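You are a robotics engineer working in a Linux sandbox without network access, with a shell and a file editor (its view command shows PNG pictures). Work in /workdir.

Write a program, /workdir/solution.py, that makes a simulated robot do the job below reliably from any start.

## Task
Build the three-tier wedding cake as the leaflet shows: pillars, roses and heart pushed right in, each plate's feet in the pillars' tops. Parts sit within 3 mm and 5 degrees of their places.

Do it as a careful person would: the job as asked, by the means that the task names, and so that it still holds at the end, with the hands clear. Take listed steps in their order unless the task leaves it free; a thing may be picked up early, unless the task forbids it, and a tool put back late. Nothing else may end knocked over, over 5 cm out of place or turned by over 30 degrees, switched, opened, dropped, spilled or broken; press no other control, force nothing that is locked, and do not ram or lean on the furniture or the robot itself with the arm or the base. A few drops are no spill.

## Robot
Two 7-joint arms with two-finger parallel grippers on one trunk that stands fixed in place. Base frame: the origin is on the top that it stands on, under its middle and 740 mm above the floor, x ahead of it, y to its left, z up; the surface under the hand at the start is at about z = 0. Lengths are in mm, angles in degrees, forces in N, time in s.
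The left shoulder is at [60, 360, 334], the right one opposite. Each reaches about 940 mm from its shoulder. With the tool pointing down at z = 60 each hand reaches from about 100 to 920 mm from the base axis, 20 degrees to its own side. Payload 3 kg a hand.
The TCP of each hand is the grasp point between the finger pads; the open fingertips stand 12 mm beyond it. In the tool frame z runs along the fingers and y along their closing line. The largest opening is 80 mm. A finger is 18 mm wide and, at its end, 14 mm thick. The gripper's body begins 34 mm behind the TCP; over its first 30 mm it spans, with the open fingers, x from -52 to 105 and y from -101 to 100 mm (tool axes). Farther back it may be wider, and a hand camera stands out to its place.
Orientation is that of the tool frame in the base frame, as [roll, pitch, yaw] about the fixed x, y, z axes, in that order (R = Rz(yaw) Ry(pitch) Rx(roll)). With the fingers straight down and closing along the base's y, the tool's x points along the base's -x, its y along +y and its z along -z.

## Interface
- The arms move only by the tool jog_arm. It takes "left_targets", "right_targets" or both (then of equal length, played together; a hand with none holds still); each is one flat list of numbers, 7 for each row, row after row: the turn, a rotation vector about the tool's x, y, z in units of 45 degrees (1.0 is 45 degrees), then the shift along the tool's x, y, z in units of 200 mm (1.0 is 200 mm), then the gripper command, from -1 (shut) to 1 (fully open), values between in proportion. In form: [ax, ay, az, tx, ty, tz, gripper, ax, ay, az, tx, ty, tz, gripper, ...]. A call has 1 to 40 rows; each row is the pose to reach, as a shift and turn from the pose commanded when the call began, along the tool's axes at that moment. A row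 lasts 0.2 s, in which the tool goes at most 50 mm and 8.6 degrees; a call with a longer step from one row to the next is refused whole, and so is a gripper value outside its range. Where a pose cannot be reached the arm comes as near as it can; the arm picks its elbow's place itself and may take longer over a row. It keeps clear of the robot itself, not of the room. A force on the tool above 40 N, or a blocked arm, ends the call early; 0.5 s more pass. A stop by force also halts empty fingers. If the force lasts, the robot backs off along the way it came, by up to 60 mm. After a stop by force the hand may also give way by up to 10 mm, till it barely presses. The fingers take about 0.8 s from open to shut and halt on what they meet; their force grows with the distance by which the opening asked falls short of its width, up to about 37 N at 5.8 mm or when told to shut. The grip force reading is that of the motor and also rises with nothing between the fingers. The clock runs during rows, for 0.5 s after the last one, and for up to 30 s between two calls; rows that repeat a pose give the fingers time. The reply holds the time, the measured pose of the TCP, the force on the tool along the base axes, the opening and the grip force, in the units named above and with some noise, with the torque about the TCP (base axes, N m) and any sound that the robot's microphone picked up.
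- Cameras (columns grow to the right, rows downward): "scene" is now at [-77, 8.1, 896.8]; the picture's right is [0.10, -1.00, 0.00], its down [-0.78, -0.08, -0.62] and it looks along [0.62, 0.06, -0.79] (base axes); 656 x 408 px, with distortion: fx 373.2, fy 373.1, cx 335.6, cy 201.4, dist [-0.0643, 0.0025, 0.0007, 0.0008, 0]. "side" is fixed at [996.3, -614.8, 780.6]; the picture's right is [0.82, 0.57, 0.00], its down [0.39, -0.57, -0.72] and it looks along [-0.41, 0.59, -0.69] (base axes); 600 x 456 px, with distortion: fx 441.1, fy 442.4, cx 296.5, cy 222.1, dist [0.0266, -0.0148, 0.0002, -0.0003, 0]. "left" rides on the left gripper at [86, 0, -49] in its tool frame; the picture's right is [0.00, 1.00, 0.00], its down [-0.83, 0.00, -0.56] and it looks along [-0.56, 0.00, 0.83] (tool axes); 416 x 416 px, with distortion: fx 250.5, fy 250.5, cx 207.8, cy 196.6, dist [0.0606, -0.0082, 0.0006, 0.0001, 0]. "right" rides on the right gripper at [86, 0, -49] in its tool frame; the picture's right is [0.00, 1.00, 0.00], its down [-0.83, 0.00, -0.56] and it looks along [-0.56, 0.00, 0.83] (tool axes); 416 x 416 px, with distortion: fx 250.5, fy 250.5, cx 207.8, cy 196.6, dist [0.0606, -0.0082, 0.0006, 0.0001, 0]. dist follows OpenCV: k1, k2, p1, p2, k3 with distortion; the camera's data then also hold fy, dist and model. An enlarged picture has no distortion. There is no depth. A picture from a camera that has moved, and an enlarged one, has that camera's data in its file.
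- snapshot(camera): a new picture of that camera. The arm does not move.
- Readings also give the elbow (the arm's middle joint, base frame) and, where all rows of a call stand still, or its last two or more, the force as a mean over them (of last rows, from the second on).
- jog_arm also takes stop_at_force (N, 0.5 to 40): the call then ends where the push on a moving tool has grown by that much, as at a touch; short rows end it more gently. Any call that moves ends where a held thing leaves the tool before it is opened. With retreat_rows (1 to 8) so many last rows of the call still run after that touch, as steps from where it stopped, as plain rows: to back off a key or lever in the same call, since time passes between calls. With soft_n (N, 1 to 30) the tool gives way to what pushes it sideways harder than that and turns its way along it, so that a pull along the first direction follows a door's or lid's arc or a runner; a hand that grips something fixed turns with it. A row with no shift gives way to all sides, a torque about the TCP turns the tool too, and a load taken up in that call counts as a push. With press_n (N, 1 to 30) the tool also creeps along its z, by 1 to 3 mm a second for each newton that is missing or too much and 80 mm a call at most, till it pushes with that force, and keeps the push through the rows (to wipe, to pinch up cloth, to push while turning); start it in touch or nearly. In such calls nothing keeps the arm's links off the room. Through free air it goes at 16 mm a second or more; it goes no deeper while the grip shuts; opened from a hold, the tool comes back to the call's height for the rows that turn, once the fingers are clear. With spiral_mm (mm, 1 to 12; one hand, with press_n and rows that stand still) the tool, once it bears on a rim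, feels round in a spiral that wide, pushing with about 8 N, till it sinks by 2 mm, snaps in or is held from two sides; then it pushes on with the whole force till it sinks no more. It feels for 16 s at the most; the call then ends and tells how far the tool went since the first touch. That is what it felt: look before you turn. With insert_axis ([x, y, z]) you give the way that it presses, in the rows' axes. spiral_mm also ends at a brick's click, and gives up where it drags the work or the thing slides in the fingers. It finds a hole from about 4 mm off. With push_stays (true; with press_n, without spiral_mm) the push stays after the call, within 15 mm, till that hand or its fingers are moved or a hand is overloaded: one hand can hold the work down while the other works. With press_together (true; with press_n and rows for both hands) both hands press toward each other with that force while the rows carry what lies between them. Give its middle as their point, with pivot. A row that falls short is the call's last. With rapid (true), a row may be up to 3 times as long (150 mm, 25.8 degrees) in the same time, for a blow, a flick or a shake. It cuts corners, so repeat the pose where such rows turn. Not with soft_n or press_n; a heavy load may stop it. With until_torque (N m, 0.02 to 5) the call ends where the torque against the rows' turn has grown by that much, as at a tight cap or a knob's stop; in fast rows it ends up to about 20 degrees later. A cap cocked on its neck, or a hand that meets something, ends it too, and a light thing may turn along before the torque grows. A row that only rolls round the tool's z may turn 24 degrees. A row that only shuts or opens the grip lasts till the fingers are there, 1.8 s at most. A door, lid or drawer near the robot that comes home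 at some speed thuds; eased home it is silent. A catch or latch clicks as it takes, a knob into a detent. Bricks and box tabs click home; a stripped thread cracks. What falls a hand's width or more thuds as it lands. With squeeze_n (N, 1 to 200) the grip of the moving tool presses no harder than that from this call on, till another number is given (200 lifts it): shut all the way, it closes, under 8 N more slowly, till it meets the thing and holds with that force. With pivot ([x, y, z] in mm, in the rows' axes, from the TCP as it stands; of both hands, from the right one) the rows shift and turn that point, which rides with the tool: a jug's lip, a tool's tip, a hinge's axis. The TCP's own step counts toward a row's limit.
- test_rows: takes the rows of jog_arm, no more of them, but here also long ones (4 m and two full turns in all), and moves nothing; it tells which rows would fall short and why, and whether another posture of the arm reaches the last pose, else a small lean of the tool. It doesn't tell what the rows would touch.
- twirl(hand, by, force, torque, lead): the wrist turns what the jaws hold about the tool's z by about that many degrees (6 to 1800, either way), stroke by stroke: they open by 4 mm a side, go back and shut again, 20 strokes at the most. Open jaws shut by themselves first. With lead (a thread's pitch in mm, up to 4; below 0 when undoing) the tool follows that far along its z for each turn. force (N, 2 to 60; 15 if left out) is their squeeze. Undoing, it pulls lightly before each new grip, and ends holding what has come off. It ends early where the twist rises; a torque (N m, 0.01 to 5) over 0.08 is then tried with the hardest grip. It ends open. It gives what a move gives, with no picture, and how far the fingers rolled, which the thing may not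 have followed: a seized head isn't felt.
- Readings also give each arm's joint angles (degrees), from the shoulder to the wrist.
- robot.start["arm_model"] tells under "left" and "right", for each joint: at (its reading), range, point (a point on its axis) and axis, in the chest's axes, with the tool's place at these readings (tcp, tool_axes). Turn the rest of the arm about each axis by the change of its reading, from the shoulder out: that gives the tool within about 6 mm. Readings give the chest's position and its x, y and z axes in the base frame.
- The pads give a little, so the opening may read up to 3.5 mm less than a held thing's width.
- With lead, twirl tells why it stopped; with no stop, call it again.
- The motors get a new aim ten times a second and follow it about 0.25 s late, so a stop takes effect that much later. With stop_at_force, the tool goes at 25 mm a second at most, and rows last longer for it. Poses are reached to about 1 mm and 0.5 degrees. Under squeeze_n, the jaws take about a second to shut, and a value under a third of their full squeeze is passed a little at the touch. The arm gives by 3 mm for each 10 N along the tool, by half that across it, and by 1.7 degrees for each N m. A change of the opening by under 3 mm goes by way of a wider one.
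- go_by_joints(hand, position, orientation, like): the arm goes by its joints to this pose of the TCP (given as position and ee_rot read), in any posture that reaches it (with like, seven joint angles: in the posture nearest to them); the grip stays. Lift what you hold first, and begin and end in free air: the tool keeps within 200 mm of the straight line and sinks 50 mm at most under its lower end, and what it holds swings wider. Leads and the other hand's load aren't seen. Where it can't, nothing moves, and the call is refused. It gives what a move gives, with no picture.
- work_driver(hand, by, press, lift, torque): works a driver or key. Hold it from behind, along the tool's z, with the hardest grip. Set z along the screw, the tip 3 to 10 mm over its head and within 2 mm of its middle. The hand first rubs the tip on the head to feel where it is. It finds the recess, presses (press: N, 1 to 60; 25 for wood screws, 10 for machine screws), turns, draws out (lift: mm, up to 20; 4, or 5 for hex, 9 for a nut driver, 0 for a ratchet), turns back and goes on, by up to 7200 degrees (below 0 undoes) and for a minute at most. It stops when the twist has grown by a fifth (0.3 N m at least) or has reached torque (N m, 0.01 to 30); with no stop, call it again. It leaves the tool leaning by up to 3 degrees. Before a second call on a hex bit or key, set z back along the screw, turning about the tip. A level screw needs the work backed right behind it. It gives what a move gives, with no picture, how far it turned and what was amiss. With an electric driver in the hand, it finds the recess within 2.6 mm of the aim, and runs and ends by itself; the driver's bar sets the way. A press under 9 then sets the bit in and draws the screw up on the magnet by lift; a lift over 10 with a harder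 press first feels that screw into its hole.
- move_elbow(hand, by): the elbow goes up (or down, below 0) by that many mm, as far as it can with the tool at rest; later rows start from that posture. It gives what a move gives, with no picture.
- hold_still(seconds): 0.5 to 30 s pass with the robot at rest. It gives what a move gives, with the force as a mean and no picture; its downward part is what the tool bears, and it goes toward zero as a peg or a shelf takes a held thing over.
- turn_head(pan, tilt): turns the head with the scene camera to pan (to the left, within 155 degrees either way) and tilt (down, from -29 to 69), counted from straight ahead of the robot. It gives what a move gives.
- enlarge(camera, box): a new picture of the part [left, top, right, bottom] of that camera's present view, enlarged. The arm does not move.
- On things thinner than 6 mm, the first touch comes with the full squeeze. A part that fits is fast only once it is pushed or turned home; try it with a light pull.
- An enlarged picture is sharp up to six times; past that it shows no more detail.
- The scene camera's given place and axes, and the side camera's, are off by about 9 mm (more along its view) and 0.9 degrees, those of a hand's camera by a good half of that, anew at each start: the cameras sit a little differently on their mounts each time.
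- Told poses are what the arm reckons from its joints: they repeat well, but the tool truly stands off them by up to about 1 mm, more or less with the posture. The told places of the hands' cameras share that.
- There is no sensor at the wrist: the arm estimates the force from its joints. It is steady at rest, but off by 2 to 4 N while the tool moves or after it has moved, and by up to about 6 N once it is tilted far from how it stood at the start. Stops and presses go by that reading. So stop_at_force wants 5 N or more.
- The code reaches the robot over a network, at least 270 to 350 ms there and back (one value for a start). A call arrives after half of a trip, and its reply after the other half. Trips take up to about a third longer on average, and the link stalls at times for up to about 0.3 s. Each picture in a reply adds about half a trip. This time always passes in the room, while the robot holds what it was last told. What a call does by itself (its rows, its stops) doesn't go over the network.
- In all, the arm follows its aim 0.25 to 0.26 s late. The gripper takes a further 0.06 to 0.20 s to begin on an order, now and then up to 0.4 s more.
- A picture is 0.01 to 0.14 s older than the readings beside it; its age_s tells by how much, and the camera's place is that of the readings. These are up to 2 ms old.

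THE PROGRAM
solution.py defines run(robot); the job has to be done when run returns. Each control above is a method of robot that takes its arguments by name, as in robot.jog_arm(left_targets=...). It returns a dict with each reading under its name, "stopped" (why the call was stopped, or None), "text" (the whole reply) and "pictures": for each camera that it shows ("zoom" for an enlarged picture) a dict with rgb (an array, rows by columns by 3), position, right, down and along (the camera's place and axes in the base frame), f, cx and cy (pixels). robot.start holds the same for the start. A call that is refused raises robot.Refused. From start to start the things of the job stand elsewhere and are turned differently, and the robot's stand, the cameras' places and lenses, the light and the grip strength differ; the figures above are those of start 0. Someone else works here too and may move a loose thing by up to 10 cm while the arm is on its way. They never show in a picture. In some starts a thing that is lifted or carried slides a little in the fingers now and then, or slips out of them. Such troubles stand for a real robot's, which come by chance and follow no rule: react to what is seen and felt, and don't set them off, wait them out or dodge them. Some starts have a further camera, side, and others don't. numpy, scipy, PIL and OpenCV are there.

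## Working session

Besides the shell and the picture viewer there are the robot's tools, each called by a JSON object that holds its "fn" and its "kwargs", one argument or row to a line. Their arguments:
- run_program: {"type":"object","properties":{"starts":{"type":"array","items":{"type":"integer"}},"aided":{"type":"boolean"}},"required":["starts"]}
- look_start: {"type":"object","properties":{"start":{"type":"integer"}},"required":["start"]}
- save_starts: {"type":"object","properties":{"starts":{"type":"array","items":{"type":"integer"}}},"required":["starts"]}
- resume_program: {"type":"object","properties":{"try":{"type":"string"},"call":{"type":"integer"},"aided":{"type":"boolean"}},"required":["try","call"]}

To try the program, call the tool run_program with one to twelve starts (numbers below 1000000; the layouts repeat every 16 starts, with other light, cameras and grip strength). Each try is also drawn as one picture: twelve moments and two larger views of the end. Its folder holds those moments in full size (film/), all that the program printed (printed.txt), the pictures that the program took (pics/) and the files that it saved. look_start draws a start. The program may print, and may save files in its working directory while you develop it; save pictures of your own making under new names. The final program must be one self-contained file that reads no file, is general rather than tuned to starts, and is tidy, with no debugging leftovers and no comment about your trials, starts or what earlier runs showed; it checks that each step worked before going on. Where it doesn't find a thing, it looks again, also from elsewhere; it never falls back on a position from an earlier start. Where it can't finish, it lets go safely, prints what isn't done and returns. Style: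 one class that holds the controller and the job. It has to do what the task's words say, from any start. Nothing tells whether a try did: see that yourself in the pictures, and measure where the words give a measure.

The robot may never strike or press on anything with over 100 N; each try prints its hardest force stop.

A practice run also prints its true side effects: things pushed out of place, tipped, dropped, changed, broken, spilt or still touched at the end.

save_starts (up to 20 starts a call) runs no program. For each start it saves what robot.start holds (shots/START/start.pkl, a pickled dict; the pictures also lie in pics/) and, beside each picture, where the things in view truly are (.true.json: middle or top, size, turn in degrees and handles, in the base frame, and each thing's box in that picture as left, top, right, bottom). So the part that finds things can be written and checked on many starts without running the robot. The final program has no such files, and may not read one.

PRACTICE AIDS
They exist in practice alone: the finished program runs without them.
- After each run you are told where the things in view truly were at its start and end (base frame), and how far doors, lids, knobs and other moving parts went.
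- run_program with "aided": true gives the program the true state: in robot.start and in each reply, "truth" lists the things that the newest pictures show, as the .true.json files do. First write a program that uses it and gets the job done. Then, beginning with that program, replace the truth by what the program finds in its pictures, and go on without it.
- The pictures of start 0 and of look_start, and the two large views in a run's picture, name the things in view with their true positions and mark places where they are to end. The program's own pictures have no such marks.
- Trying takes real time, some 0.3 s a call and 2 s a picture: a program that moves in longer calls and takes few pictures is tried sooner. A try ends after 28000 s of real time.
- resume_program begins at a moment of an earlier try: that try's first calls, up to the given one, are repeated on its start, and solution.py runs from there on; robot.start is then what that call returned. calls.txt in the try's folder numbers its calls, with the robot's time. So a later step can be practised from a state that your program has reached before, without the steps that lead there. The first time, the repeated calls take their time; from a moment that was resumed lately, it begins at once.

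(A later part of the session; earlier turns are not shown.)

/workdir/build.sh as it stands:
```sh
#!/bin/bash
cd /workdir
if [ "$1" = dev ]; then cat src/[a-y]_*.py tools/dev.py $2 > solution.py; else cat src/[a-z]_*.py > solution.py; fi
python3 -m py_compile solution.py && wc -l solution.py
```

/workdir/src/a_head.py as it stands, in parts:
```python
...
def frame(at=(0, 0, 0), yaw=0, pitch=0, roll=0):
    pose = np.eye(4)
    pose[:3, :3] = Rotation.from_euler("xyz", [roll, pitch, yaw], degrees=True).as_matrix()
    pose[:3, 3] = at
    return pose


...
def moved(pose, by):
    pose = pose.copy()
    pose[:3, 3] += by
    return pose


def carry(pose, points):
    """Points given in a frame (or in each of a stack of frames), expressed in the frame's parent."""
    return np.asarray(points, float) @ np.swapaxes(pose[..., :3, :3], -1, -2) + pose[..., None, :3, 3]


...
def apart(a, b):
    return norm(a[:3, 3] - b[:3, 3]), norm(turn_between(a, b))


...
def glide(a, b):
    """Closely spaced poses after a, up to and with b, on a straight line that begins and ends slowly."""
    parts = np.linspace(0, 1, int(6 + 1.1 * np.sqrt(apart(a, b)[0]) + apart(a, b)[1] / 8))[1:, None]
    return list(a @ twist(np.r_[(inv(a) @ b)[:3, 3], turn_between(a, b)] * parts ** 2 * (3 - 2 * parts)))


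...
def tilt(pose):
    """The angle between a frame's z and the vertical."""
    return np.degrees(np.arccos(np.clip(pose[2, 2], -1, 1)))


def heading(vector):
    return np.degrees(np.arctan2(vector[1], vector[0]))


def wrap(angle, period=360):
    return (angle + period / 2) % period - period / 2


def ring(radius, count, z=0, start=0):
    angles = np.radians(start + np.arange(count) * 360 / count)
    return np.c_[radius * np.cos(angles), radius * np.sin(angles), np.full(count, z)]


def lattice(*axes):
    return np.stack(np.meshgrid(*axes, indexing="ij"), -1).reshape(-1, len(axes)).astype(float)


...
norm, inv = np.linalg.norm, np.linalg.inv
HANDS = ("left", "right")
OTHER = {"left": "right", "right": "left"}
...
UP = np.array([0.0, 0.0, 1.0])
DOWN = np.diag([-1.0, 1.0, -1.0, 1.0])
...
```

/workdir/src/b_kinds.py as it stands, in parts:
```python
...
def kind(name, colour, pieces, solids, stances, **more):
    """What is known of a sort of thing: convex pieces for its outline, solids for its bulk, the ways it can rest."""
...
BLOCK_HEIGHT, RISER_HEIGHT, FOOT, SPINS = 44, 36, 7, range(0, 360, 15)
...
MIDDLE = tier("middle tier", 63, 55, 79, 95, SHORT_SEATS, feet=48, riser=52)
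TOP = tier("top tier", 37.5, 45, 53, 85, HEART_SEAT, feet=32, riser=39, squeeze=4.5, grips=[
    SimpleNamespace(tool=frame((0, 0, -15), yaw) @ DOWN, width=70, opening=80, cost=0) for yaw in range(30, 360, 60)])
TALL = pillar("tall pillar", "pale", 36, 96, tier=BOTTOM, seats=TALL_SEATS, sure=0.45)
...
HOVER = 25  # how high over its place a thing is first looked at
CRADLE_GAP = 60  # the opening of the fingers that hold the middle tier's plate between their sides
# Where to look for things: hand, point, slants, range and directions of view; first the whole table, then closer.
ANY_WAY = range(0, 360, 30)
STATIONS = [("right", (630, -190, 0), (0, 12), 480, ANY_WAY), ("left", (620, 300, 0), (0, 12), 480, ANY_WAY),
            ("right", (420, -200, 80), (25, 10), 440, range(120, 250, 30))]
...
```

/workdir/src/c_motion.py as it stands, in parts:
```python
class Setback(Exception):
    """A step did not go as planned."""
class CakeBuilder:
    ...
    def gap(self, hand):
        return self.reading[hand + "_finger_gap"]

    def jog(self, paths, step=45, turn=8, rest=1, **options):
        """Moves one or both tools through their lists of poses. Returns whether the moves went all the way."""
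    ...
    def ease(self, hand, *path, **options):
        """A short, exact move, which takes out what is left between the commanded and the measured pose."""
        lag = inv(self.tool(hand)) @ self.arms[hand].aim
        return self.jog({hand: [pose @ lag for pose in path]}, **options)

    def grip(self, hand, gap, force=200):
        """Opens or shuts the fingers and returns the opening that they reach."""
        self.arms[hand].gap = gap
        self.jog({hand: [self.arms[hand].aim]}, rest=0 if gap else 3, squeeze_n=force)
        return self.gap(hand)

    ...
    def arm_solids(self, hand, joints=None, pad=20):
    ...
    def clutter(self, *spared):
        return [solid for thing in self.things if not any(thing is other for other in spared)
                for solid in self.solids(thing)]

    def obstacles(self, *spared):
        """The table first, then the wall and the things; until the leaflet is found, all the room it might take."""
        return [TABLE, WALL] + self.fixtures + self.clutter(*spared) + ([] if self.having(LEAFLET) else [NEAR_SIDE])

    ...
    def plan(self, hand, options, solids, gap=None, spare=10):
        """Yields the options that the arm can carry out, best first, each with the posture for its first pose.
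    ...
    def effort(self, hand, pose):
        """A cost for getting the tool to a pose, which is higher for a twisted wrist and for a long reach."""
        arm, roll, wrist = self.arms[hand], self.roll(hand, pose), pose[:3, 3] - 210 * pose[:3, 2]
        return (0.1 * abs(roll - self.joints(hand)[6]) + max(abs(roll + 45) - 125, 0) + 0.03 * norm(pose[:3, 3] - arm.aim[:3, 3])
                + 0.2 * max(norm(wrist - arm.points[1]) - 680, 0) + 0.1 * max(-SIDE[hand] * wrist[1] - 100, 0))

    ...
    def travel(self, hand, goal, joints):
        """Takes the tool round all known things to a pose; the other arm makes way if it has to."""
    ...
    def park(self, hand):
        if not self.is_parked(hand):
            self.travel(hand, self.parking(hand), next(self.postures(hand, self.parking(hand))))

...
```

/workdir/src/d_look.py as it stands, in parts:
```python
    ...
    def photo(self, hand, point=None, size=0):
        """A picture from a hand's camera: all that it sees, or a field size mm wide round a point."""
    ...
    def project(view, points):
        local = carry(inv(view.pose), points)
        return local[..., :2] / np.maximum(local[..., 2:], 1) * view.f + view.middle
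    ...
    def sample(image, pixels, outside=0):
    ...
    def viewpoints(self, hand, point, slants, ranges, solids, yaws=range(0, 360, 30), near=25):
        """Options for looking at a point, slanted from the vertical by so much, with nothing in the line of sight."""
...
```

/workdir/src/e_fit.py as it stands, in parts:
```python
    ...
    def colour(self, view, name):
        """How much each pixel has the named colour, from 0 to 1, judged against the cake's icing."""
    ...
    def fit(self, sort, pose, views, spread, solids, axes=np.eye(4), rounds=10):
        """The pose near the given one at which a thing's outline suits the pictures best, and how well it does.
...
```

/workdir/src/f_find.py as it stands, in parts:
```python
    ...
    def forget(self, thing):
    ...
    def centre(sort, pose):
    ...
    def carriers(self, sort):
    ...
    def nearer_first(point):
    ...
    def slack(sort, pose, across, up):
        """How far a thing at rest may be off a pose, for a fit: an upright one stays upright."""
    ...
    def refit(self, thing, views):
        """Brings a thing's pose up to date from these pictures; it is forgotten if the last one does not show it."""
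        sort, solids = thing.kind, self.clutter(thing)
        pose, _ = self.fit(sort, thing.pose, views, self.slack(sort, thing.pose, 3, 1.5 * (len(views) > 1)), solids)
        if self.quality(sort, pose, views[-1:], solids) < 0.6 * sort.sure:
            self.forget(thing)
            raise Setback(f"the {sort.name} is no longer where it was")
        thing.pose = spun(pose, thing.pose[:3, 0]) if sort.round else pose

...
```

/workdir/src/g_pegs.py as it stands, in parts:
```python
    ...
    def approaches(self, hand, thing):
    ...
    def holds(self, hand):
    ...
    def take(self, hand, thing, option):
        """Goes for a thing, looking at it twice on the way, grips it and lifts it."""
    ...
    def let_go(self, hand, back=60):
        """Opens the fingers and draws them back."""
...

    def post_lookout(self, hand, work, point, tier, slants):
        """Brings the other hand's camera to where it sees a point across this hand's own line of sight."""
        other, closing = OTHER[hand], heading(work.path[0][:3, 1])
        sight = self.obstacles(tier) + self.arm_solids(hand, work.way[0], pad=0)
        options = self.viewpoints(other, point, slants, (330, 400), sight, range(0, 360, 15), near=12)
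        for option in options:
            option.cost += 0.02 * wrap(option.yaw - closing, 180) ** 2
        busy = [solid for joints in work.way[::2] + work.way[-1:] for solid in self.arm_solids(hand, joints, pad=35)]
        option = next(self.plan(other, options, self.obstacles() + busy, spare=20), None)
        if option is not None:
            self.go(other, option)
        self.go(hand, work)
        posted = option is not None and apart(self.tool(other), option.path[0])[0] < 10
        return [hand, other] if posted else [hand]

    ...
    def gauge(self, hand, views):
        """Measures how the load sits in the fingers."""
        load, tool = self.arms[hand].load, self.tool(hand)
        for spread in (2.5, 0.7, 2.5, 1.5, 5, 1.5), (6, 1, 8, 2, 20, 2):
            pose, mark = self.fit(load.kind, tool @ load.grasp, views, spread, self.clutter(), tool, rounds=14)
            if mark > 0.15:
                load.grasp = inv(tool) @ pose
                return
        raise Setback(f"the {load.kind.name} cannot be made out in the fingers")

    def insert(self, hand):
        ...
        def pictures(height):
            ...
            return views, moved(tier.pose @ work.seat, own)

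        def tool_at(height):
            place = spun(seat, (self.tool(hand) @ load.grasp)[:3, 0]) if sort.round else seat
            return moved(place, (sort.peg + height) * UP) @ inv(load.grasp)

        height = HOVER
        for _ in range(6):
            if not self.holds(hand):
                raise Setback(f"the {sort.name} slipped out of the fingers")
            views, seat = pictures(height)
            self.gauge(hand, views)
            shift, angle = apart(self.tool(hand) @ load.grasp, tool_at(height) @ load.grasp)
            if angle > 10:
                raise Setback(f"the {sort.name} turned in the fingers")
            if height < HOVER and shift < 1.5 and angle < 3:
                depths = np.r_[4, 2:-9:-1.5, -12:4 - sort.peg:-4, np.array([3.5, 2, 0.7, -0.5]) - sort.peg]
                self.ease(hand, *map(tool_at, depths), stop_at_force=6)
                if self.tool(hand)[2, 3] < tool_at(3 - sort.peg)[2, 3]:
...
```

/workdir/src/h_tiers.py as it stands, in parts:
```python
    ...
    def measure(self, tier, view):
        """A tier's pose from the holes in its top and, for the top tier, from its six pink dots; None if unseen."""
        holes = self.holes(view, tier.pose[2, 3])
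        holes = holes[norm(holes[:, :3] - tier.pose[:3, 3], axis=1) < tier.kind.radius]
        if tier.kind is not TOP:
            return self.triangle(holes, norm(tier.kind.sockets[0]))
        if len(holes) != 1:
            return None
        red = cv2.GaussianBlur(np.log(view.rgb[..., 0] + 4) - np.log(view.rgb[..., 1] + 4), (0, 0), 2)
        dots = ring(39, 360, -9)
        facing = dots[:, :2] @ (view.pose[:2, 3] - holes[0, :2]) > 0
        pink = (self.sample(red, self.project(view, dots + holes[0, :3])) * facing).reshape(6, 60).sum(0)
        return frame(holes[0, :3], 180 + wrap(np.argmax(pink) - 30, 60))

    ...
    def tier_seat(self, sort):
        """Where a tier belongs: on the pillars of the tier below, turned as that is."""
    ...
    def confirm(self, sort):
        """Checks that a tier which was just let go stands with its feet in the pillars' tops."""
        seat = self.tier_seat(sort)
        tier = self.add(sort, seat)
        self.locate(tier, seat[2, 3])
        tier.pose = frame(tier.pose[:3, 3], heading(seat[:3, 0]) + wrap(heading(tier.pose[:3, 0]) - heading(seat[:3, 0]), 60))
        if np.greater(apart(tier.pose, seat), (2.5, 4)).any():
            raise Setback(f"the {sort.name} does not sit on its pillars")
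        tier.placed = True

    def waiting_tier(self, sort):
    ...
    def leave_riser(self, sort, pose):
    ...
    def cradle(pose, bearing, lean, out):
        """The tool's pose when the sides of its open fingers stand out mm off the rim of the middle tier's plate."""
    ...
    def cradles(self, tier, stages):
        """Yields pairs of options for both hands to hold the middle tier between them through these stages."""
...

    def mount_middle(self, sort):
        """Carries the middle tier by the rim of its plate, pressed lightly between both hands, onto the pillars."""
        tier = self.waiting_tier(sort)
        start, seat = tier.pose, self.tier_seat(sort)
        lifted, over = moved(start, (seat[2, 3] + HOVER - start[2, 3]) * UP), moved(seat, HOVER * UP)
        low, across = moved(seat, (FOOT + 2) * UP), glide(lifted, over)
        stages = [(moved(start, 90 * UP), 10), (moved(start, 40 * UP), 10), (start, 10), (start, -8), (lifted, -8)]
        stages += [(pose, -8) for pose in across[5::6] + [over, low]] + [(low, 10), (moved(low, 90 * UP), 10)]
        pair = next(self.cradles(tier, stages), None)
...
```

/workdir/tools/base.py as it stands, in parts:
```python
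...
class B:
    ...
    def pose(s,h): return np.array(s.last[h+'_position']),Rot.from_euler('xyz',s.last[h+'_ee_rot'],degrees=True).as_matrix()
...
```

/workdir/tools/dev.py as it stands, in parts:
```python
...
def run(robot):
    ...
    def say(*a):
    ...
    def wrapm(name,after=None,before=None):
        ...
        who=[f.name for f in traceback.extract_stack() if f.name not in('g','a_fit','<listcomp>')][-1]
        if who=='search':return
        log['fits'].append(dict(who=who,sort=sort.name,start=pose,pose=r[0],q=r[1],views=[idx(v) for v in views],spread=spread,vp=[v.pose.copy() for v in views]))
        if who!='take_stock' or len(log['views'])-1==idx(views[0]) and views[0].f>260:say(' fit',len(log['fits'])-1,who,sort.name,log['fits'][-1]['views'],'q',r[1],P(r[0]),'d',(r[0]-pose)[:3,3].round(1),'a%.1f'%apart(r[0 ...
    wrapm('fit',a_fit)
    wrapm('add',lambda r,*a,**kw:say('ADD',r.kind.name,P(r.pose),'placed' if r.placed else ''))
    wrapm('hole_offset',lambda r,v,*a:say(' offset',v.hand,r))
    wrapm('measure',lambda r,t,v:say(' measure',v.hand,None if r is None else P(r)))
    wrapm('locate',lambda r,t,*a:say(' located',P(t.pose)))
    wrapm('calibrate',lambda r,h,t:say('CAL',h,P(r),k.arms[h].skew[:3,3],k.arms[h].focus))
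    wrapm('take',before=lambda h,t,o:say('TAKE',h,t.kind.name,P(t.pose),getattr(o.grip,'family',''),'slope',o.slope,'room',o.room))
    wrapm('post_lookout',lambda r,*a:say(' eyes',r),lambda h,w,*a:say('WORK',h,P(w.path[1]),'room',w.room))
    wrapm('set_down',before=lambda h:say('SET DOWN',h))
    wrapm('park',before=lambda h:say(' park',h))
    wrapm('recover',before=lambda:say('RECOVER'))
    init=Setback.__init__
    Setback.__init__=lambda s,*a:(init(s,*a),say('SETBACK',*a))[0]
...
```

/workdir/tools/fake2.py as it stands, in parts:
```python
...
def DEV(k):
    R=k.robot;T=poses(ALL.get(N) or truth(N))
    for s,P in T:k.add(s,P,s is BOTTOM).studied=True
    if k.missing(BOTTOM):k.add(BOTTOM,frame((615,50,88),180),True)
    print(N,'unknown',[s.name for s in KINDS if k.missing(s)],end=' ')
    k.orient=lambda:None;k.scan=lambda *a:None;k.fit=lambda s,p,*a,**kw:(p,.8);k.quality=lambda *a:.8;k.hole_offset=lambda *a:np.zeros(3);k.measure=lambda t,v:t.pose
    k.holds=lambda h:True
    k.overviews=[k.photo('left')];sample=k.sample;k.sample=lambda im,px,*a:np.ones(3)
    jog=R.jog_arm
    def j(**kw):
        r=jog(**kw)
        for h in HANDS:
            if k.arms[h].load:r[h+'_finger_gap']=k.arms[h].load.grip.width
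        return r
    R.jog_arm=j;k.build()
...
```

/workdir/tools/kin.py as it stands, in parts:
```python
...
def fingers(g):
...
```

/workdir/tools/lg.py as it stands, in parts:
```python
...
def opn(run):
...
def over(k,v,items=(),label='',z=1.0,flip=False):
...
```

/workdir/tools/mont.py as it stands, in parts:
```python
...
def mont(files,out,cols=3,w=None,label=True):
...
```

View /tmp/m.png

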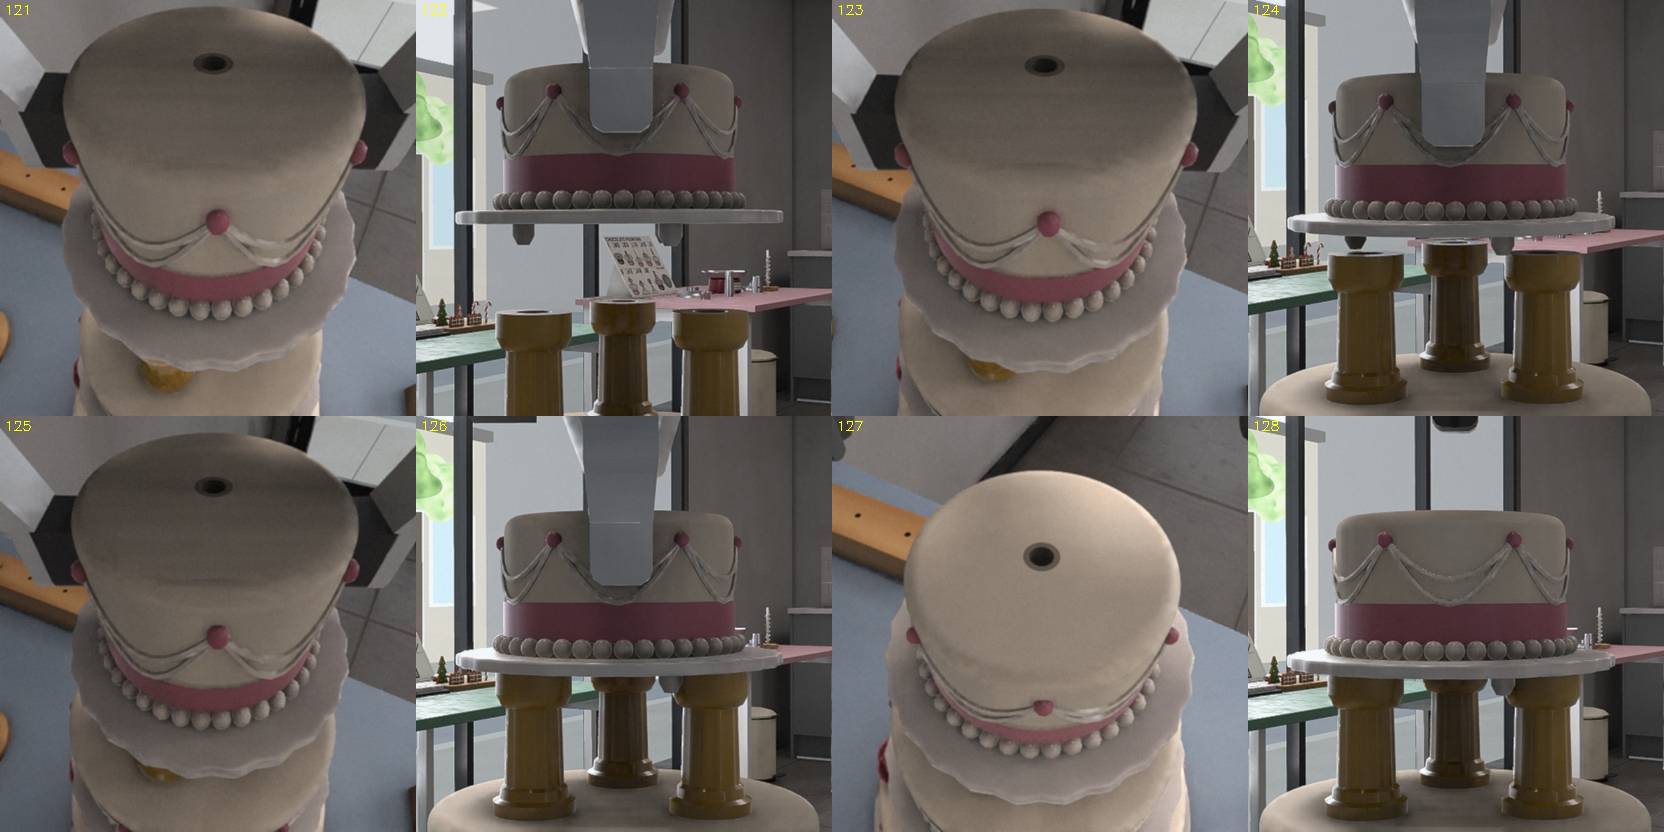

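```bash
cd /workdir && grep -n -A42 'photo 81' runs/015_start6/trace.txt | cut -c1-170 | grep -v photo; PYTHONPATH=$PYTHONPATH:tools python3 -c "
from lg import *
k,L=opn('015_start6')
V=L['views']
def mid(v):
    # tier pose implied by the two tools
    a,b=v.tools['left'],v.tools['right']
    return (carry(a,[(-9,0,5)])[0]+carry(b,[(-9,0,5)])[0])/2+(MIDDLE.height-2)*UP
ims=[]
for i in (83,84,85,86,87,88):
    v=V[i];p=frame(mid(v),180);print(i,p[:3,3]);ims.append(over(k,v,[(MIDDLE,p)],i,1,True))
for i in (121,122):
    v=V[i];p=v.tools['right']@frame((0,0,-15))@DOWN;p=frame(p[:3,3],180-30);ims.append(over(k,v,[(TOP,p)],i,1,True))
mont(ims,'/tmp/m.png',4)
"
```

```text
332-369/523 #191  fit 53 refit middle tier [81, 82] q 0.51 [534.5 309.2  94.8] t0.0 y-163.7 d [ 0.4  0.2 -0.2] a0.0
333-371/524 #192   . jog l 3 [599.3 376.9  69.3] t155.8 y46.0 lag [1.   0.33] F [ 0.6  1.2 -0.5] gap 59.60 0.00 
334-371/524 #192   . jog r 3 [469.5 241.8  68.9] t156.1 y-133.6 lag [0.24 0.15] F [ 0.  -0.2  1.7] gap 59.60 0.00 
335-374/527 #193   . jog l 8 [599.1 376.8  39.1] t155.9 y46.0 lag [0.72 0.28] F [1.9 0.7 0. ] gap 59.60 0.10 
336-374/527 #193   . jog r 8 [469.8 241.7  38.9] t156.1 y-133.6 lag [0.34 0.15] F [0.7 0.1 0.7] gap 59.60 0.10 
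337-376/531 #194   . jog l 8 [589.4 366.9  40.5] t156.7 y46.3 lag [5.08 0.7 ] F [ 5.9  6.7 -1.3] gap 59.80 0.10 
338-376/531 #194   . jog r 8 [479.8 252.4  38.7] t156.5 y-133.4 lag [3.05 0.58] F [-5.6 -5.8  1.9] gap 59.80 0.00 
339-381/540 #195   . jog l 18 [586.8 364.6 176.1] t156.2 y46.3 lag [1.41 0.22] F [ 2.8  2.1 -4.9] gap 59.80 0.20 
340-381/540 #195   . jog r 18 [481.6 254.1 174.7] t156.2 y-133.6 lag [1.3  0.23] F [-1.1 -2.4 -1.2] gap 59.80 0.40 
343-388/556 #198   . jog l 26 [682.1  87.7 175.6] t156.0 y30.2 lag [1.82 0.32] F [ 4.8  3.4 -2.1] gap 59.80 0.20 
344-388/556 #198   . jog r 26 [549.4  11.3 175.6] t156.2 y-149.9 lag [0.74 0.32] F [-3.2 -1.5 -0.5] gap 59.60 0.10 
347-392/566 #201   . jog l 11 [681.3  86.9 159.5] t156.0 y30.2 lag [0.77 0.32] F [6.3 2.5 0.8] gap 59.80 0.60 
348-392/566 #201   . jog r 11 [549.2  11.1 159.7] t156.2 y-149.9 lag [0.98 0.32] F [-1.6 -2.   0. ] gap 59.80 0.00 
351-397/580 #204   . jog l 17 [696.7  95.6 159.9] t155.9 y30.2 lag [0.36 0.34] F [-1.8 -0.1 -0.5] gap 59.60 0.00 
352-397/580 #204   . jog r 17 [534.5   2.9 159.4] t156.1 y-150.0 lag [0.55 0.22] F [ 0.3 -0.4 -0.7] gap 59.60 0.00 
355-400/586 #207   . jog l 6 [696.9  95.5 250.1] t155.9 y30.2 lag [0.58 0.34] F [ 0.8 -1.3  0.2] gap 59.60 0.00 
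356-400/586 #207   . jog r 6 [534.1   2.7 250. ] t156.1 y-150.0 lag [0.35 0.17] F [-0.3 -0.3  0.2] gap 59.60 0.00 
357-400/586 #207 ADD middle tier [615.4  49.  207. ] t0.0 y179.9 
358-400/586 #207  park left
359-407/594 #208   . jog l 28 [340.6 529.8 420.2] t180.0 y-179.8 lag [0.65 0.2 ] F [1.1 1.9 0.8] gap 59.60 0.10 
360-409/597 #209   . jog r 5 [552.5  21.3 375.7] t179.4 y-159.9 lag [0.39 0.2 ] F [1.8 0.6 0.1] gap 59.60 0.00 
362-409/598 #210  measure right [616.3  48.2 207. ] t0.0 y179.4
363-409/598 #210  park right
364-414/603 #211   . jog r 19 [ 339.9 -529.9  419.5] t179.7 y-179.9 lag [0.47 0.3 ] F [0.1 0.8 0.2] gap 59.60 0.10 
365-416/605 #212   . go_ r 0 [ 339.9 -530.   419.8] t179.9 y180.0 lag [0.18 0.1 ] F [ 0.2  1.9 -0.5] gap 59.60 0.10 
366-421/608 #213   . jog l 16 [578.9  95.4 383.1] t179.8 y130.1 lag [0.93 0.17] F [0.6 2.2 0.2] gap 59.60 0.10 
368-421/609 #214  measure left [616.2  48.2 207. ] t0.0 y179.7
369-421/609 #214  located [616.2  48.2 207. ] t0.0 y179.5
370-421/612 #214 TAKE right short pillar [ 751.7 -298.    16. ] t0.0 y0.0 (0, 3.6, 17.5) slope 0.00 room 10
371-429/619 #215   . jog r 21 [ 752.1 -297.7  189.5] t179.8 y-135.0 lag [0.52 0.2 ] F [ 0.2 -1.3  0.1] gap 32.60 0.00 
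83 [534.19 309.36 231.49]
84 [534.19 309.36 231.49]
85 [615.75  49.49 231.71]
86 [615.75  49.49 231.71]
87 [615.25  48.99 215.71]
88 [615.25  48.99 215.71]
```

View /tmp/m.png

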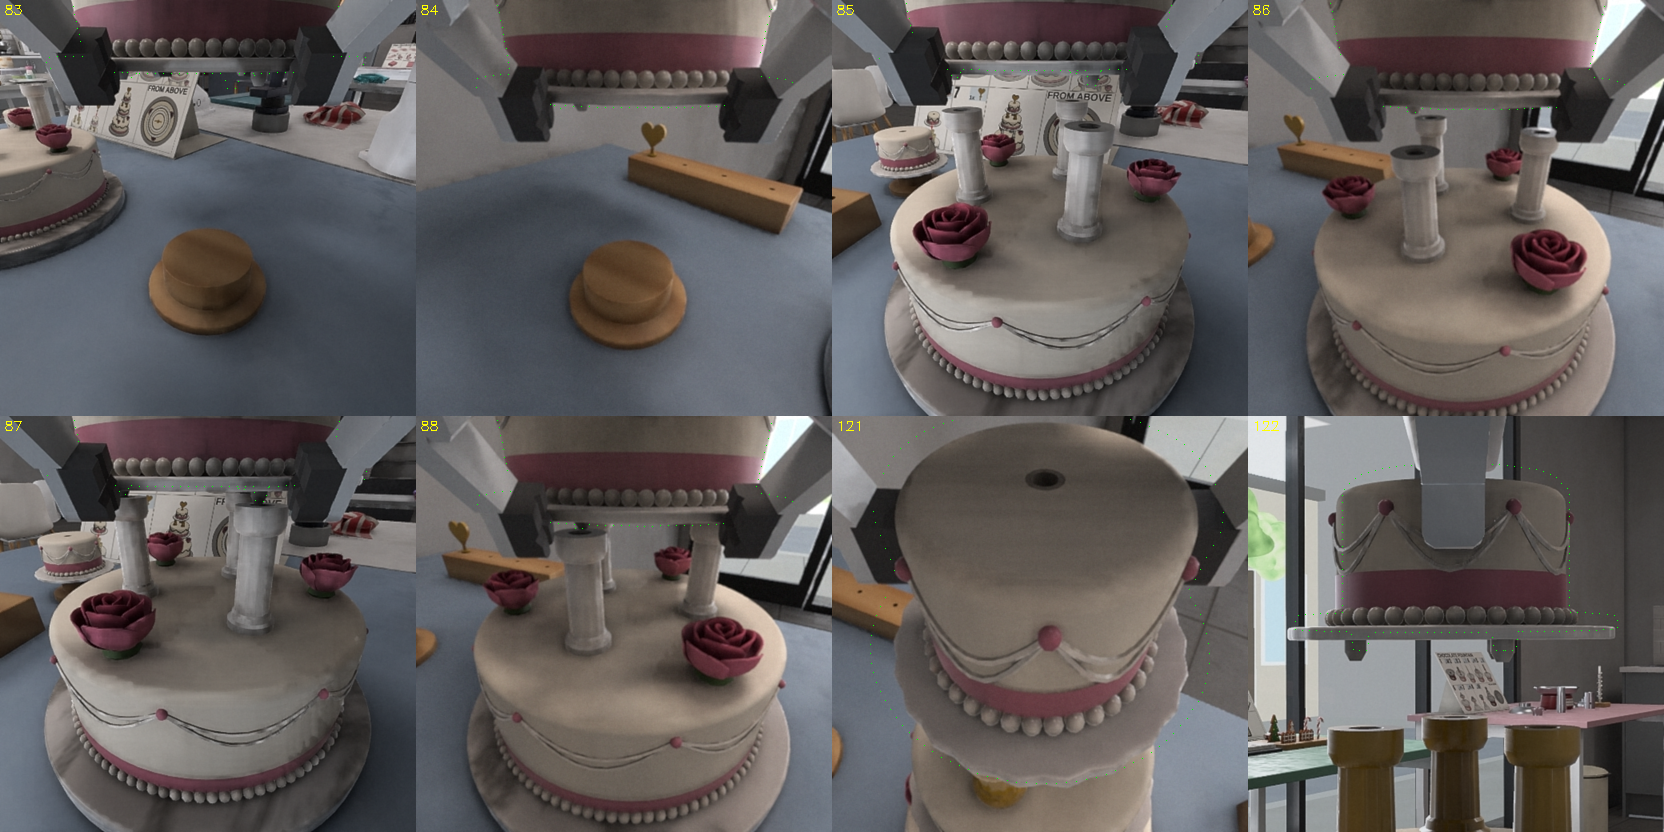

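```bash
cd /workdir && cat > /tmp/t1.py <<'E'
from lg import *
k,L=opn('015_start6')
V=L['views']
def mid(v):
    a,b=v.tools['left'],v.tools['right']
    return (carry(a,[(-9,0,5)])[0]+carry(b,[(-9,0,5)])[0])/2+(MIDDLE.height-2)*UP
ims=[]
for i,yaw in ((83,196.3),(85,180),(87,180)):
    v=V[i];p=frame(mid(v),yaw)
    for dz in (0,4,-30):
        q,m=k.fit(MIDDLE,moved(p,dz*UP),[V[i],V[i+1]],(1,1,3,1.5,1.5,0),[])
        print(i,dz,(q-p)[:3,3],tilt(q),m)
# ribbon profile
for i in (83,84,85,86,87,88):
    v=V[i];p=frame(mid(v));b=heading(v.pose[:3,3]-p[:3,3])
    zs=np.arange(-60,-25,1.)
    pts=np.array([[carry(p@frame(yaw=b+a),[(60,0,z)])[0] for a in range(-20,21,5)] for z in zs])
    c=k.sample(k.colour(v,'rose'),k.project(v,pts)).mean(1)
    print(i,'cam z',v.pose[2,3]-p[2,3],''.join(str(int(x*9.9)) for x in c))
tool=V[121].tools['right']
for s in (1,66.5/75):
  S=tool@np.diag([1,s,1,1])@inv(tool)
  for i in (121,123):
    tool=V[i].tools['right'];S=tool@np.diag([1,s,1,1])@inv(tool)
    p=tool@frame((0,0,-15))@DOWN;p=frame(p[:3,3],150)
    q,m=k.fit(TOP,S@p,[V[i],V[i+1]],(2.5,.7,2.5,1.5,5,0),[],tool,rounds=14);print(s,i,(inv(S)@q-p)[:3,3],tilt(inv(S)@q),m)
    if s<1:ims+=[over(k,V[j],[(TOP,q)],j,1,True) for j in (i,i+1)]
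mont(ims,'/tmp/m.png',4)
E
PYTHONPATH=$PYTHONPATH:tools python3 /tmp/t1.py
```

```text
83 0 [0.46 0.14 2.11] 1.2883995943364341 0.024110597385188726
83 4 [-0.33  0.29  0.47] 1.1830544801707512 0.037174984430239276
83 -30 [ -1.55  -0.74 -26.34] 1.5407935529090593 0.04140701415914622
85 0 [-1.07 -1.22  5.62] 1.5889016115644852 0.0026513169729829493
85 4 [-1.68 -1.06  5.59] 1.5857098692305056 0.0033567785330745905
85 -30 [  2.19  -0.56 -26.31] 2.735423807800769 -0.007595856223285793
87 0 [-0.21 -1.55  5.67] 1.514116453995826 -0.006146529283132359
87 4 [-1.83 -1.64  6.42] 2.1584757727001924 -0.005032704318140498
87 -30 [ -2.21  -1.03 -36.29] 2.9044845427176376 -0.0013501818987186197
83 cam z -54.19251433072333 00000000000011111101000000000000000
84 cam z -45.66963783389403 00000000000122222222200000000000000
85 cam z -55.200612844888695 00000000000000000000000000000000000
86 cam z -45.187897362262106 00000000000111111111100000000000000
87 cam z -55.29437290761825 00000000001100000000000000000000000
88 cam z -45.0854476158747 00000000000011110011000000000000000
1 121 [ 0.51  3.24 -3.73] 0.6767640806554786 0.24710404089125798
1 123 [ 1.94  2.98 -4.36] 0.7575603871794591 0.22479205958776827
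0.8866666666666667 121 [-0.19  0.23 -3.27] 0.588200052923244 0.36300345707970627
0.8866666666666667 123 [-0.11  0.32 -3.46] 0.7263187158233093 0.3218903253079344
```

View /tmp/m.png

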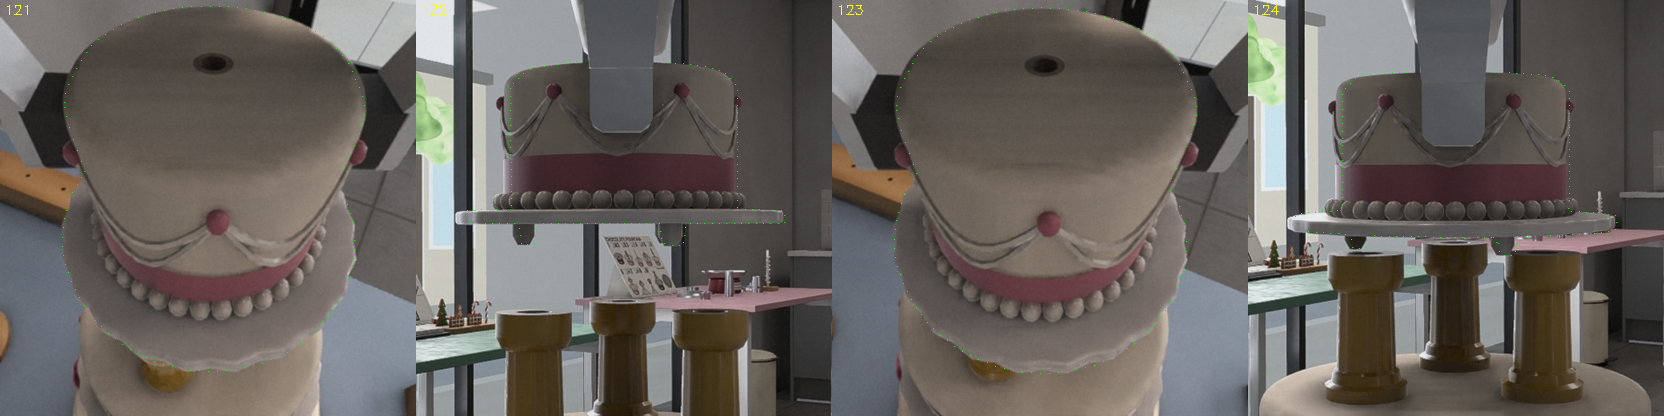

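```bash
cd /workdir && cut -c1-200 runs/010_start6/printed.txt | head -50; ls runs/010_start6 runs/015_start6; sed -n 190,198p runs/015_start6/calls.txt | cut -c1-200
```

```text
free [  1.8   1.    0.9  -0.4 186.2] [533.6 308.9  39.6] [(array([-1.,  1., -2.]), 106.0, 0)]
out-4 [  6.1  -3.4  -1.    0.4 160.2] [533.8 309.   39.3] [(array([-1., -0., -1.]), 107.0, 0)]
out-8 [  6.6  -5.2  -0.2   0.7 152. ] [534.2 309.2  39.8] [(array([-0., -0., -2.]), 106.0, 0)]
lift [  5.2  -2.2  -1.2  -0.6 151.7] [533.8 308.8  54.4] [(array([-1.,  0., -1.]), 106.0, 0)]
wait [  5.   -2.3  -1.2  -0.4 151.7] [533.8 308.8  54.4] [(array([-1.,  0., -1.]), 106.0, 0)]
back [  3.8  -4.   -2.3  -1.4 151.3] [534.2 308.6  54.3] [(array([-0.,  0., -2.]), 106.0, 0)]
turnback [  4.5  -2.9  -0.8  -2.3 151. ] [534.  308.8  54.6] [(array([ 0.,  0., -3.]), 106.0, 0)]
up [  2.9  -4.   -2.8  -1.1 150.6] [534.  308.7 194.6] [(array([ 0.,  0., -2.]), 106.0, 0)]
over [  6.3  -2.1  -0.9  -0.6 151.8] [615.8  48.8 194.2] [(array([ 0.,  0., -2.]), 90.0, 0)]
home [  3.3  -3.1  -0.9  -1.3 151.5] [534.2 308.8 194.4] [(array([-0.,  0., -3.]), 106.0, 1)]
low [  4.7  -3.2   0.8   0.3 151.7] [533.9 309.   54.4] [(array([ 0., -0., -3.]), 106.0, 1)]
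down [  5.8  -7.1   1.6   1.7 154.9] [534.1 309.5  37. ] [(array([-0.,  0.,  1.]), 106.0, 0)]
open [ -0.8   1.3  -0.4   0.6 186.5] [534.  308.8  36.2] [(array([-0.,  0.,  2.]), 106.0, 0)]
runs/010_start6:
calls.txt
film
film.png
log.pkl
pics
printed.txt
solution.py

runs/015_start6:
calls.txt
film
film.png
log.pkl
pics
printed.txt
solution.py
trace.txt
190 368.9 s enlarge
191 369.5 s enlarge
192 371.3 s jog_arm
193 373.8 s jog_arm
194 376.2 s jog_arm
195 380.7 s jog_arm
196 381.1 s enlarge
197 381.6 s enlarge
198 387.8 s jog_arm
```

```bash
cd /workdir && python3 - <<'E'
import re
def sub(f,a,b):
    s=open(f).read();assert s.count(a)==1,(f,a,s.count(a));open(f,'w').write(s.replace(a,b))
sub('src/b_kinds.py','for yaw in range(30, 360, 60)])','for yaw in range(0, 360, 60)])')
sub('src/h_tiers.py','180 + wrap(np.argmax(pink) - 30, 60))','180 + wrap(np.argmax(pink), 60))')
sub('src/f_find.py','''        pose, _ = self.fit(sort, thing.pose, views, self.slack(sort, thing.pose, 3, 1.5 * (len(views) > 1)), solids)
''','''        spread = self.slack(sort, thing.pose, 3, 1.5 if sort.peg and len(views) > 1 else 0)
        pose, _ = self.fit(sort, thing.pose, views, spread, solids)
''')
sub('src/g_pegs.py','''        """Measures how the load sits in the fingers."""
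        load, tool = self.arms[hand].load, self.tool(hand)
        for spread in (2.5, 0.7, 2.5, 1.5, 5, 1.5), (6, 1, 8, 2, 20, 2):
            pose, mark = self.fit(load.kind, tool @ load.grasp, views, spread, self.clutter(), tool, rounds=14)
            if mark > 0.15:
                load.grasp = inv(tool) @ pose
                return
''','''        """Measures how the load sits in the fingers, which squash it a little if it is cake."""
        load, tool = self.arms[hand].load, self.tool(hand)
        if not self.holds(hand):
            raise Setback(f"the {load.kind.name} slipped out of the fingers")
        squash = 1 if load.kind.peg else self.gap(hand) / (2 * load.kind.radius)
        expected = tool @ np.diag([1, squash, 1, 1]) @ load.grasp
        for spread in (2.5, 0.7, 2.5, 1.5, 5, 1.5), (6, 1, 8, 2, 20, 2):
            pose, mark = self.fit(load.kind, expected, views, spread, self.clutter(), tool, rounds=14)
            if mark > 0.15:
                load.grasp = inv(tool) @ pose @ inv(expected) @ tool @ load.grasp
                return
''')
sub('src/g_pegs.py','''            if not self.holds(hand):
                raise Setback(f"the {sort.name} slipped out of the fingers")
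            views, seat = pictures(height)''','''            views, seat = pictures(height)''')
sub('src/g_pegs.py','''    def post_lookout(self, hand, work, point, tier, slants):
        """Brings the other hand's camera to where it sees a point across this hand's own line of sight."""
        other, closing = OTHER[hand], heading(work.path[0][:3, 1])
        sight = self.obstacles(tier) + self.arm_solids(hand, work.way[0], pad=0)
        options = self.viewpoints(other, point, slants, (330, 400), sight, range(0, 360, 15), near=12)
''','''    def post_lookout(self, hand, work, point, tier, slants, turns=range(0, 360, 15)):
        """Takes a hand to its work, and the other's camera to where it sees a point there across this one's sight."""
        other, closing = OTHER[hand], heading(work.path[0][:3, 1])
        sight = self.obstacles(tier) + self.arm_solids(hand, work.way[0], pad=0)
        options = self.viewpoints(other, point, slants, (330, 400), sight, closing + np.array(turns), near=12)
''')
s=open('src/h_tiers.py').read()
i=s.index('    def mount_middle');
s=s[:i]+'''    def sag(self, hand, pose):
        """How far below a pose the cradled middle tier hangs on one hand's side, going by its pink ribbon."""
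        view = self.photo(hand, self.centre(MIDDLE, pose), 240)
        side = frame(pose[:3, 3], heading(view.pose[:3, 3] - pose[:3, 3]))
        heights = np.arange(-68.0, -25)
        colours = self.sample(view.rgb, self.project(view, carry(side, lattice([58], range(-15, 16, 3), heights))))
        red = (np.log(colours[:, 0] + 4) - np.log(colours[:, 1] + 4)).reshape(-1, len(heights)).mean(0)
        band = np.convolve(red - np.median(red), np.full(11, 1 / 11), "same")
        return RIBBON - heights[band.argmax()] if band.max() > 0.15 else np.inf

    def mount_middle(self, sort):
        """Carries the middle tier by the rim of its plate, pressed lightly between both hands, onto the pillars."""
        tier = self.waiting_tier(sort)
        start, seat = tier.pose, self.tier_seat(sort)
        lifted, over = moved(start, (seat[2, 3] + HOVER - start[2, 3]) * UP), moved(seat, HOVER * UP)
        raised, low, across = moved(start, 15 * UP), moved(seat, (FOOT + 1) * UP), glide(lifted, over)
        stages = [(moved(start, 90 * UP), CLEAR), (moved(start, 40 * UP), CLEAR), (start, CLEAR), (start, SNUG)]
        stages += [(pose, SNUG) for pose in [lifted] + across[5::6] + [over, low]]
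        pair = next(self.cradles(tier, stages + [(low, CLEAR), (moved(low, 90 * UP), CLEAR)]), None)
        if pair is None:
            raise Setback("the hands cannot get at the middle tier from both sides")

        def both(poses, out=SNUG, **options):
            return self.jog({hand: [self.cradle(pose, option.side, option.lean, out) for pose in poses]
                             for hand, option in pair.items()}, **options)

        def release(pose):
            both([pose], CLEAR, step=1.2)
            both([moved(pose, 90 * UP)], CLEAR, step=20)

        self.park("right")
        for hand in HANDS:
            self.arms[hand].gap = CRADLE_GAP
            self.travel(hand, pair[hand].path[0], pair[hand].joints)
        self.refit(tier, [self.photo(hand, self.centre(sort, start), 240) for hand in HANDS])
        if apart(tier.pose, start)[0] > 3:
            raise Setback("the middle tier was moved")
        if not (both([moved(start, 30 * UP)], CLEAR) and both([start], CLEAR, step=5, stop_at_force=8)):
            both([moved(start, 90 * UP)], CLEAR, step=20)
            raise Setback("the hands met something beside the middle tier")
        gripped = both([start], 1, step=3) and both([start], step=0.4) and both(glide(start, raised))
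        if not gripped or max(abs(self.sag(hand, raised)) for hand in HANDS) > 4:
            both([start], step=3)
            release(start)
            raise Setback("the middle tier did not come up between the hands")
        self.forget(tier)
        self.leave_riser(sort, start)
        if not both(glide(raised, lifted) + across):
            both([lifted] + glide(lifted, start), step=15, turn=2)
            release(start)
            raise Setback("the middle tier could not be carried to the cake")
        sag = np.mean([self.sag(hand, over) for hand in HANDS])
        if sag > 12:
            release(over)
            raise Setback("the middle tier slipped from between the hands")
        low = moved(low, sag * UP)
        both(glide(over, low), rest=2)
        release(low)
        self.confirm(sort)

    def feet_show(self, before, after, pose):
        """How plainly feet have appeared under the top tier, between two pictures taken from one place."""
        points = (ring(32, 3, -TOP.height)[:, None] + lattice((-1, 0, 1), (-1, 0, 1), (-5, -4, -3))).reshape(-1, 3)
        old, new = (np.log(self.sample(view.rgb, self.project(view, carry(pose, points))) + 25) for view in (before, after))
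        return np.abs(new - old).mean()

    def placings(self, hand, grasp):
        """Yields the ways to stand the top tier, held like this, on its pillars."""
        options = []
        for turn in (0, 120, -120):
            seat = self.tier_seat(TOP) @ frame(yaw=turn)
            path = [moved(seat @ inv(grasp), rise * UP) for rise in (FOOT + HOVER, 0, 60)]
            options.append(SimpleNamespace(path=path, seat=seat, cost=abs(turn) + self.effort(hand, path[1])))
        return self.plan(hand, options, self.obstacles(), gap=80)

    def mount_top(self, sort):
        """Takes the top tier gently by its sides, makes sure of where its feet are and stands it on the pillars."""
        if not self.carriers(sort):
            tier = self.waiting_tier(sort)
            choice = next(((hand, option) for hand in self.nearer_first(tier.pose[:3, 3])
                           for option in self.approaches(hand, tier) if any(self.placings(hand, inv(option.grip.tool)))), None)
            if choice is None:
                raise Setback("the top tier cannot be reached")
            self.take(choice[0], tier, choice[1])
            self.leave_riser(sort, tier.pose)
        hand = self.carriers(sort)[0]
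        load = self.arms[hand].load
        work = next(self.placings(hand, load.grasp), None)
        if work is None:
            raise Setback("the top tier cannot be put on as it is held")
        feet, levels = work.seat[:3, 3] + (HOVER - sort.height) * UP, []
        eyes = self.post_lookout(hand, work, feet, None, (90, 85, 95), range(0, 360, 60))
        if len(eyes) < 2:
            raise Setback("the top tier's feet cannot be watched")
        for rise in FOOT + 9, FOOT + 3:
            views = [self.photo(eye, feet, 140) for eye in eyes]
            self.gauge(hand, views)
            held = self.tool(hand) @ load.grasp
            levels.append(views[1])
            if tilt(held) > 10:
                raise Setback("the top tier turned in the fingers")
            if len(levels) == 2:
                right, wrong = (self.feet_show(*levels, held @ frame(yaw=yaw)) for yaw in (0, 60))
                if wrong > 1.5 * right:
                    load.grasp = load.grasp @ frame(yaw=np.copysign(60, wrap(180 - heading(load.origin[:3, 0]))))
                if right < 1.5 * wrong:
                    raise Setback("the top tier's feet are not over the pillars")
            self.ease(hand, moved(work.seat, rise * UP) @ inv(load.grasp), step=8, turn=3, rest=2)
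        self.ease(hand, moved(work.seat, (FOOT - 2) * UP) @ inv(load.grasp), step=1, stop_at_force=5)
        self.let_go(hand)
        self.confirm(sort)
'''
open('src/h_tiers.py','w').write(s)
sub('src/h_tiers.py','''        tier.pose = frame(tier.pose[:3, 3], heading(seat[:3, 0]) + wrap(heading(tier.pose[:3, 0]) - heading(seat[:3, 0]), 60))
''','''        yaw = heading(seat[:3, 0])
        tier.pose = frame(tier.pose[:3, 3], yaw + wrap(heading(tier.pose[:3, 0]) - yaw, 60 if sort is TOP else 120))
''')
sub('src/b_kinds.py','''plate between their sides
''','''plate between their sides
CLEAR, SNUG = 10, -8  # how far off its rim those fingers stand before and while they hold it
RIBBON = -44  # the height of the middle of the ribbon round the middle tier
''')
sub('tools/dev.py',"    wrapm('locate',","    wrapm('sag',lambda r,h,p:say(' sag',h,r))\n    wrapm('feet_show',lambda r,*a:say(' feet',float(r)))\n    wrapm('locate',")
sub('tools/fake2.py',"    k.holds=lambda h:True","    k.holds=lambda h:True;k.sag=lambda *a:0;fs=iter([1,0]*9);k.feet_show=lambda *a:next(fs)")
E
cat > /tmp/t1.py <<'E'
from lg import *
k,L=opn('015_start6')
V=L['views']
def mid(v):
    a,b=v.tools['left'],v.tools['right']
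    return (carry(a,[(-9,0,5)])[0]+carry(b,[(-9,0,5)])[0])/2+(MIDDLE.height-2)*UP
for i in range(83,89):
    k.photo=lambda *a:V[i]
    print(i,[k.sag('left',frame(mid(V[i])+dz*UP)) for dz in (0,5,40)])
tool=V[123].tools['right'];p=tool@frame((0,0,-15))@DOWN;p=frame(p[:3,3]-3.4*UP,150)
print([k.feet_show(V[122],V[124],p@frame(yaw=y)) for y in (0,60)])
for i in (121,123,125):
    tool=V[i].tools['right'];p=tool@frame((0,0,-15))@DOWN;p=frame(p[:3,3]-3.4*UP,150)
    m=k.measure(SimpleNamespace(kind=TOP,pose=p),V[i]);print(m if m is None else (m[:3,3]-p[:3,3],heading(m[:3,0]),heading(tool[:3,0])))
E
PYTHONPATH=$PYTHONPATH:tools python3 /tmp/t1.py; ./build.sh dev; python3 tools/fake2.py 6 2>&1 | tail -5
```

```text
83 [np.float64(0.0), np.float64(5.0), inf]
84 [np.float64(0.0), np.float64(5.0), inf]
85 [np.float64(1.0), np.float64(6.0), inf]
86 [np.float64(1.0), np.float64(6.0), inf]
87 [np.float64(2.0), np.float64(7.0), inf]
88 [np.float64(1.0), np.float64(6.0), inf]
[np.float32(0.6320122), np.float32(0.16905811)]
None
None
None
1553 solution.py
   fake: go_by_joints right [ 10. -47.  39. 146.  14.  42.  24.] [ 41. -37.  13. 146. -20.  43.  49.]
   fake: go_by_joints left [ -7. -45. -18. 144. -13.  80. -18.] [-27. -43.  -3. 144.  -2.  79. -29.]
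   fake: go_by_joints right [ 15. -53. -33. 143. -26.  86.  -4.] [-27. -43.  -3. 144.  -2.  79. -29.]
The cake is built.
  sim 462 s, real 26 s, calls 170
```

```bash
cd /workdir && python3 - <<'E'
def sub(f,a,b):
    s=open(f).read();assert s.count(a)==1,(f,a,s.count(a));open(f,'w').write(s.replace(a,b))
sub('src/h_tiers.py','work.seat[:3, 3] + (HOVER - sort.height) * UP, []','work.seat[:3, 3] + (15 - sort.height) * UP, []')
sub('src/h_tiers.py','(90, 85, 95)','(90, 94, 87)')
sub('src/h_tiers.py','self.photo(eye, feet, 140)','self.photo(eye, feet + 20 * UP, 150)')
E
./build.sh dev
```

```text
1553 solution.py
```

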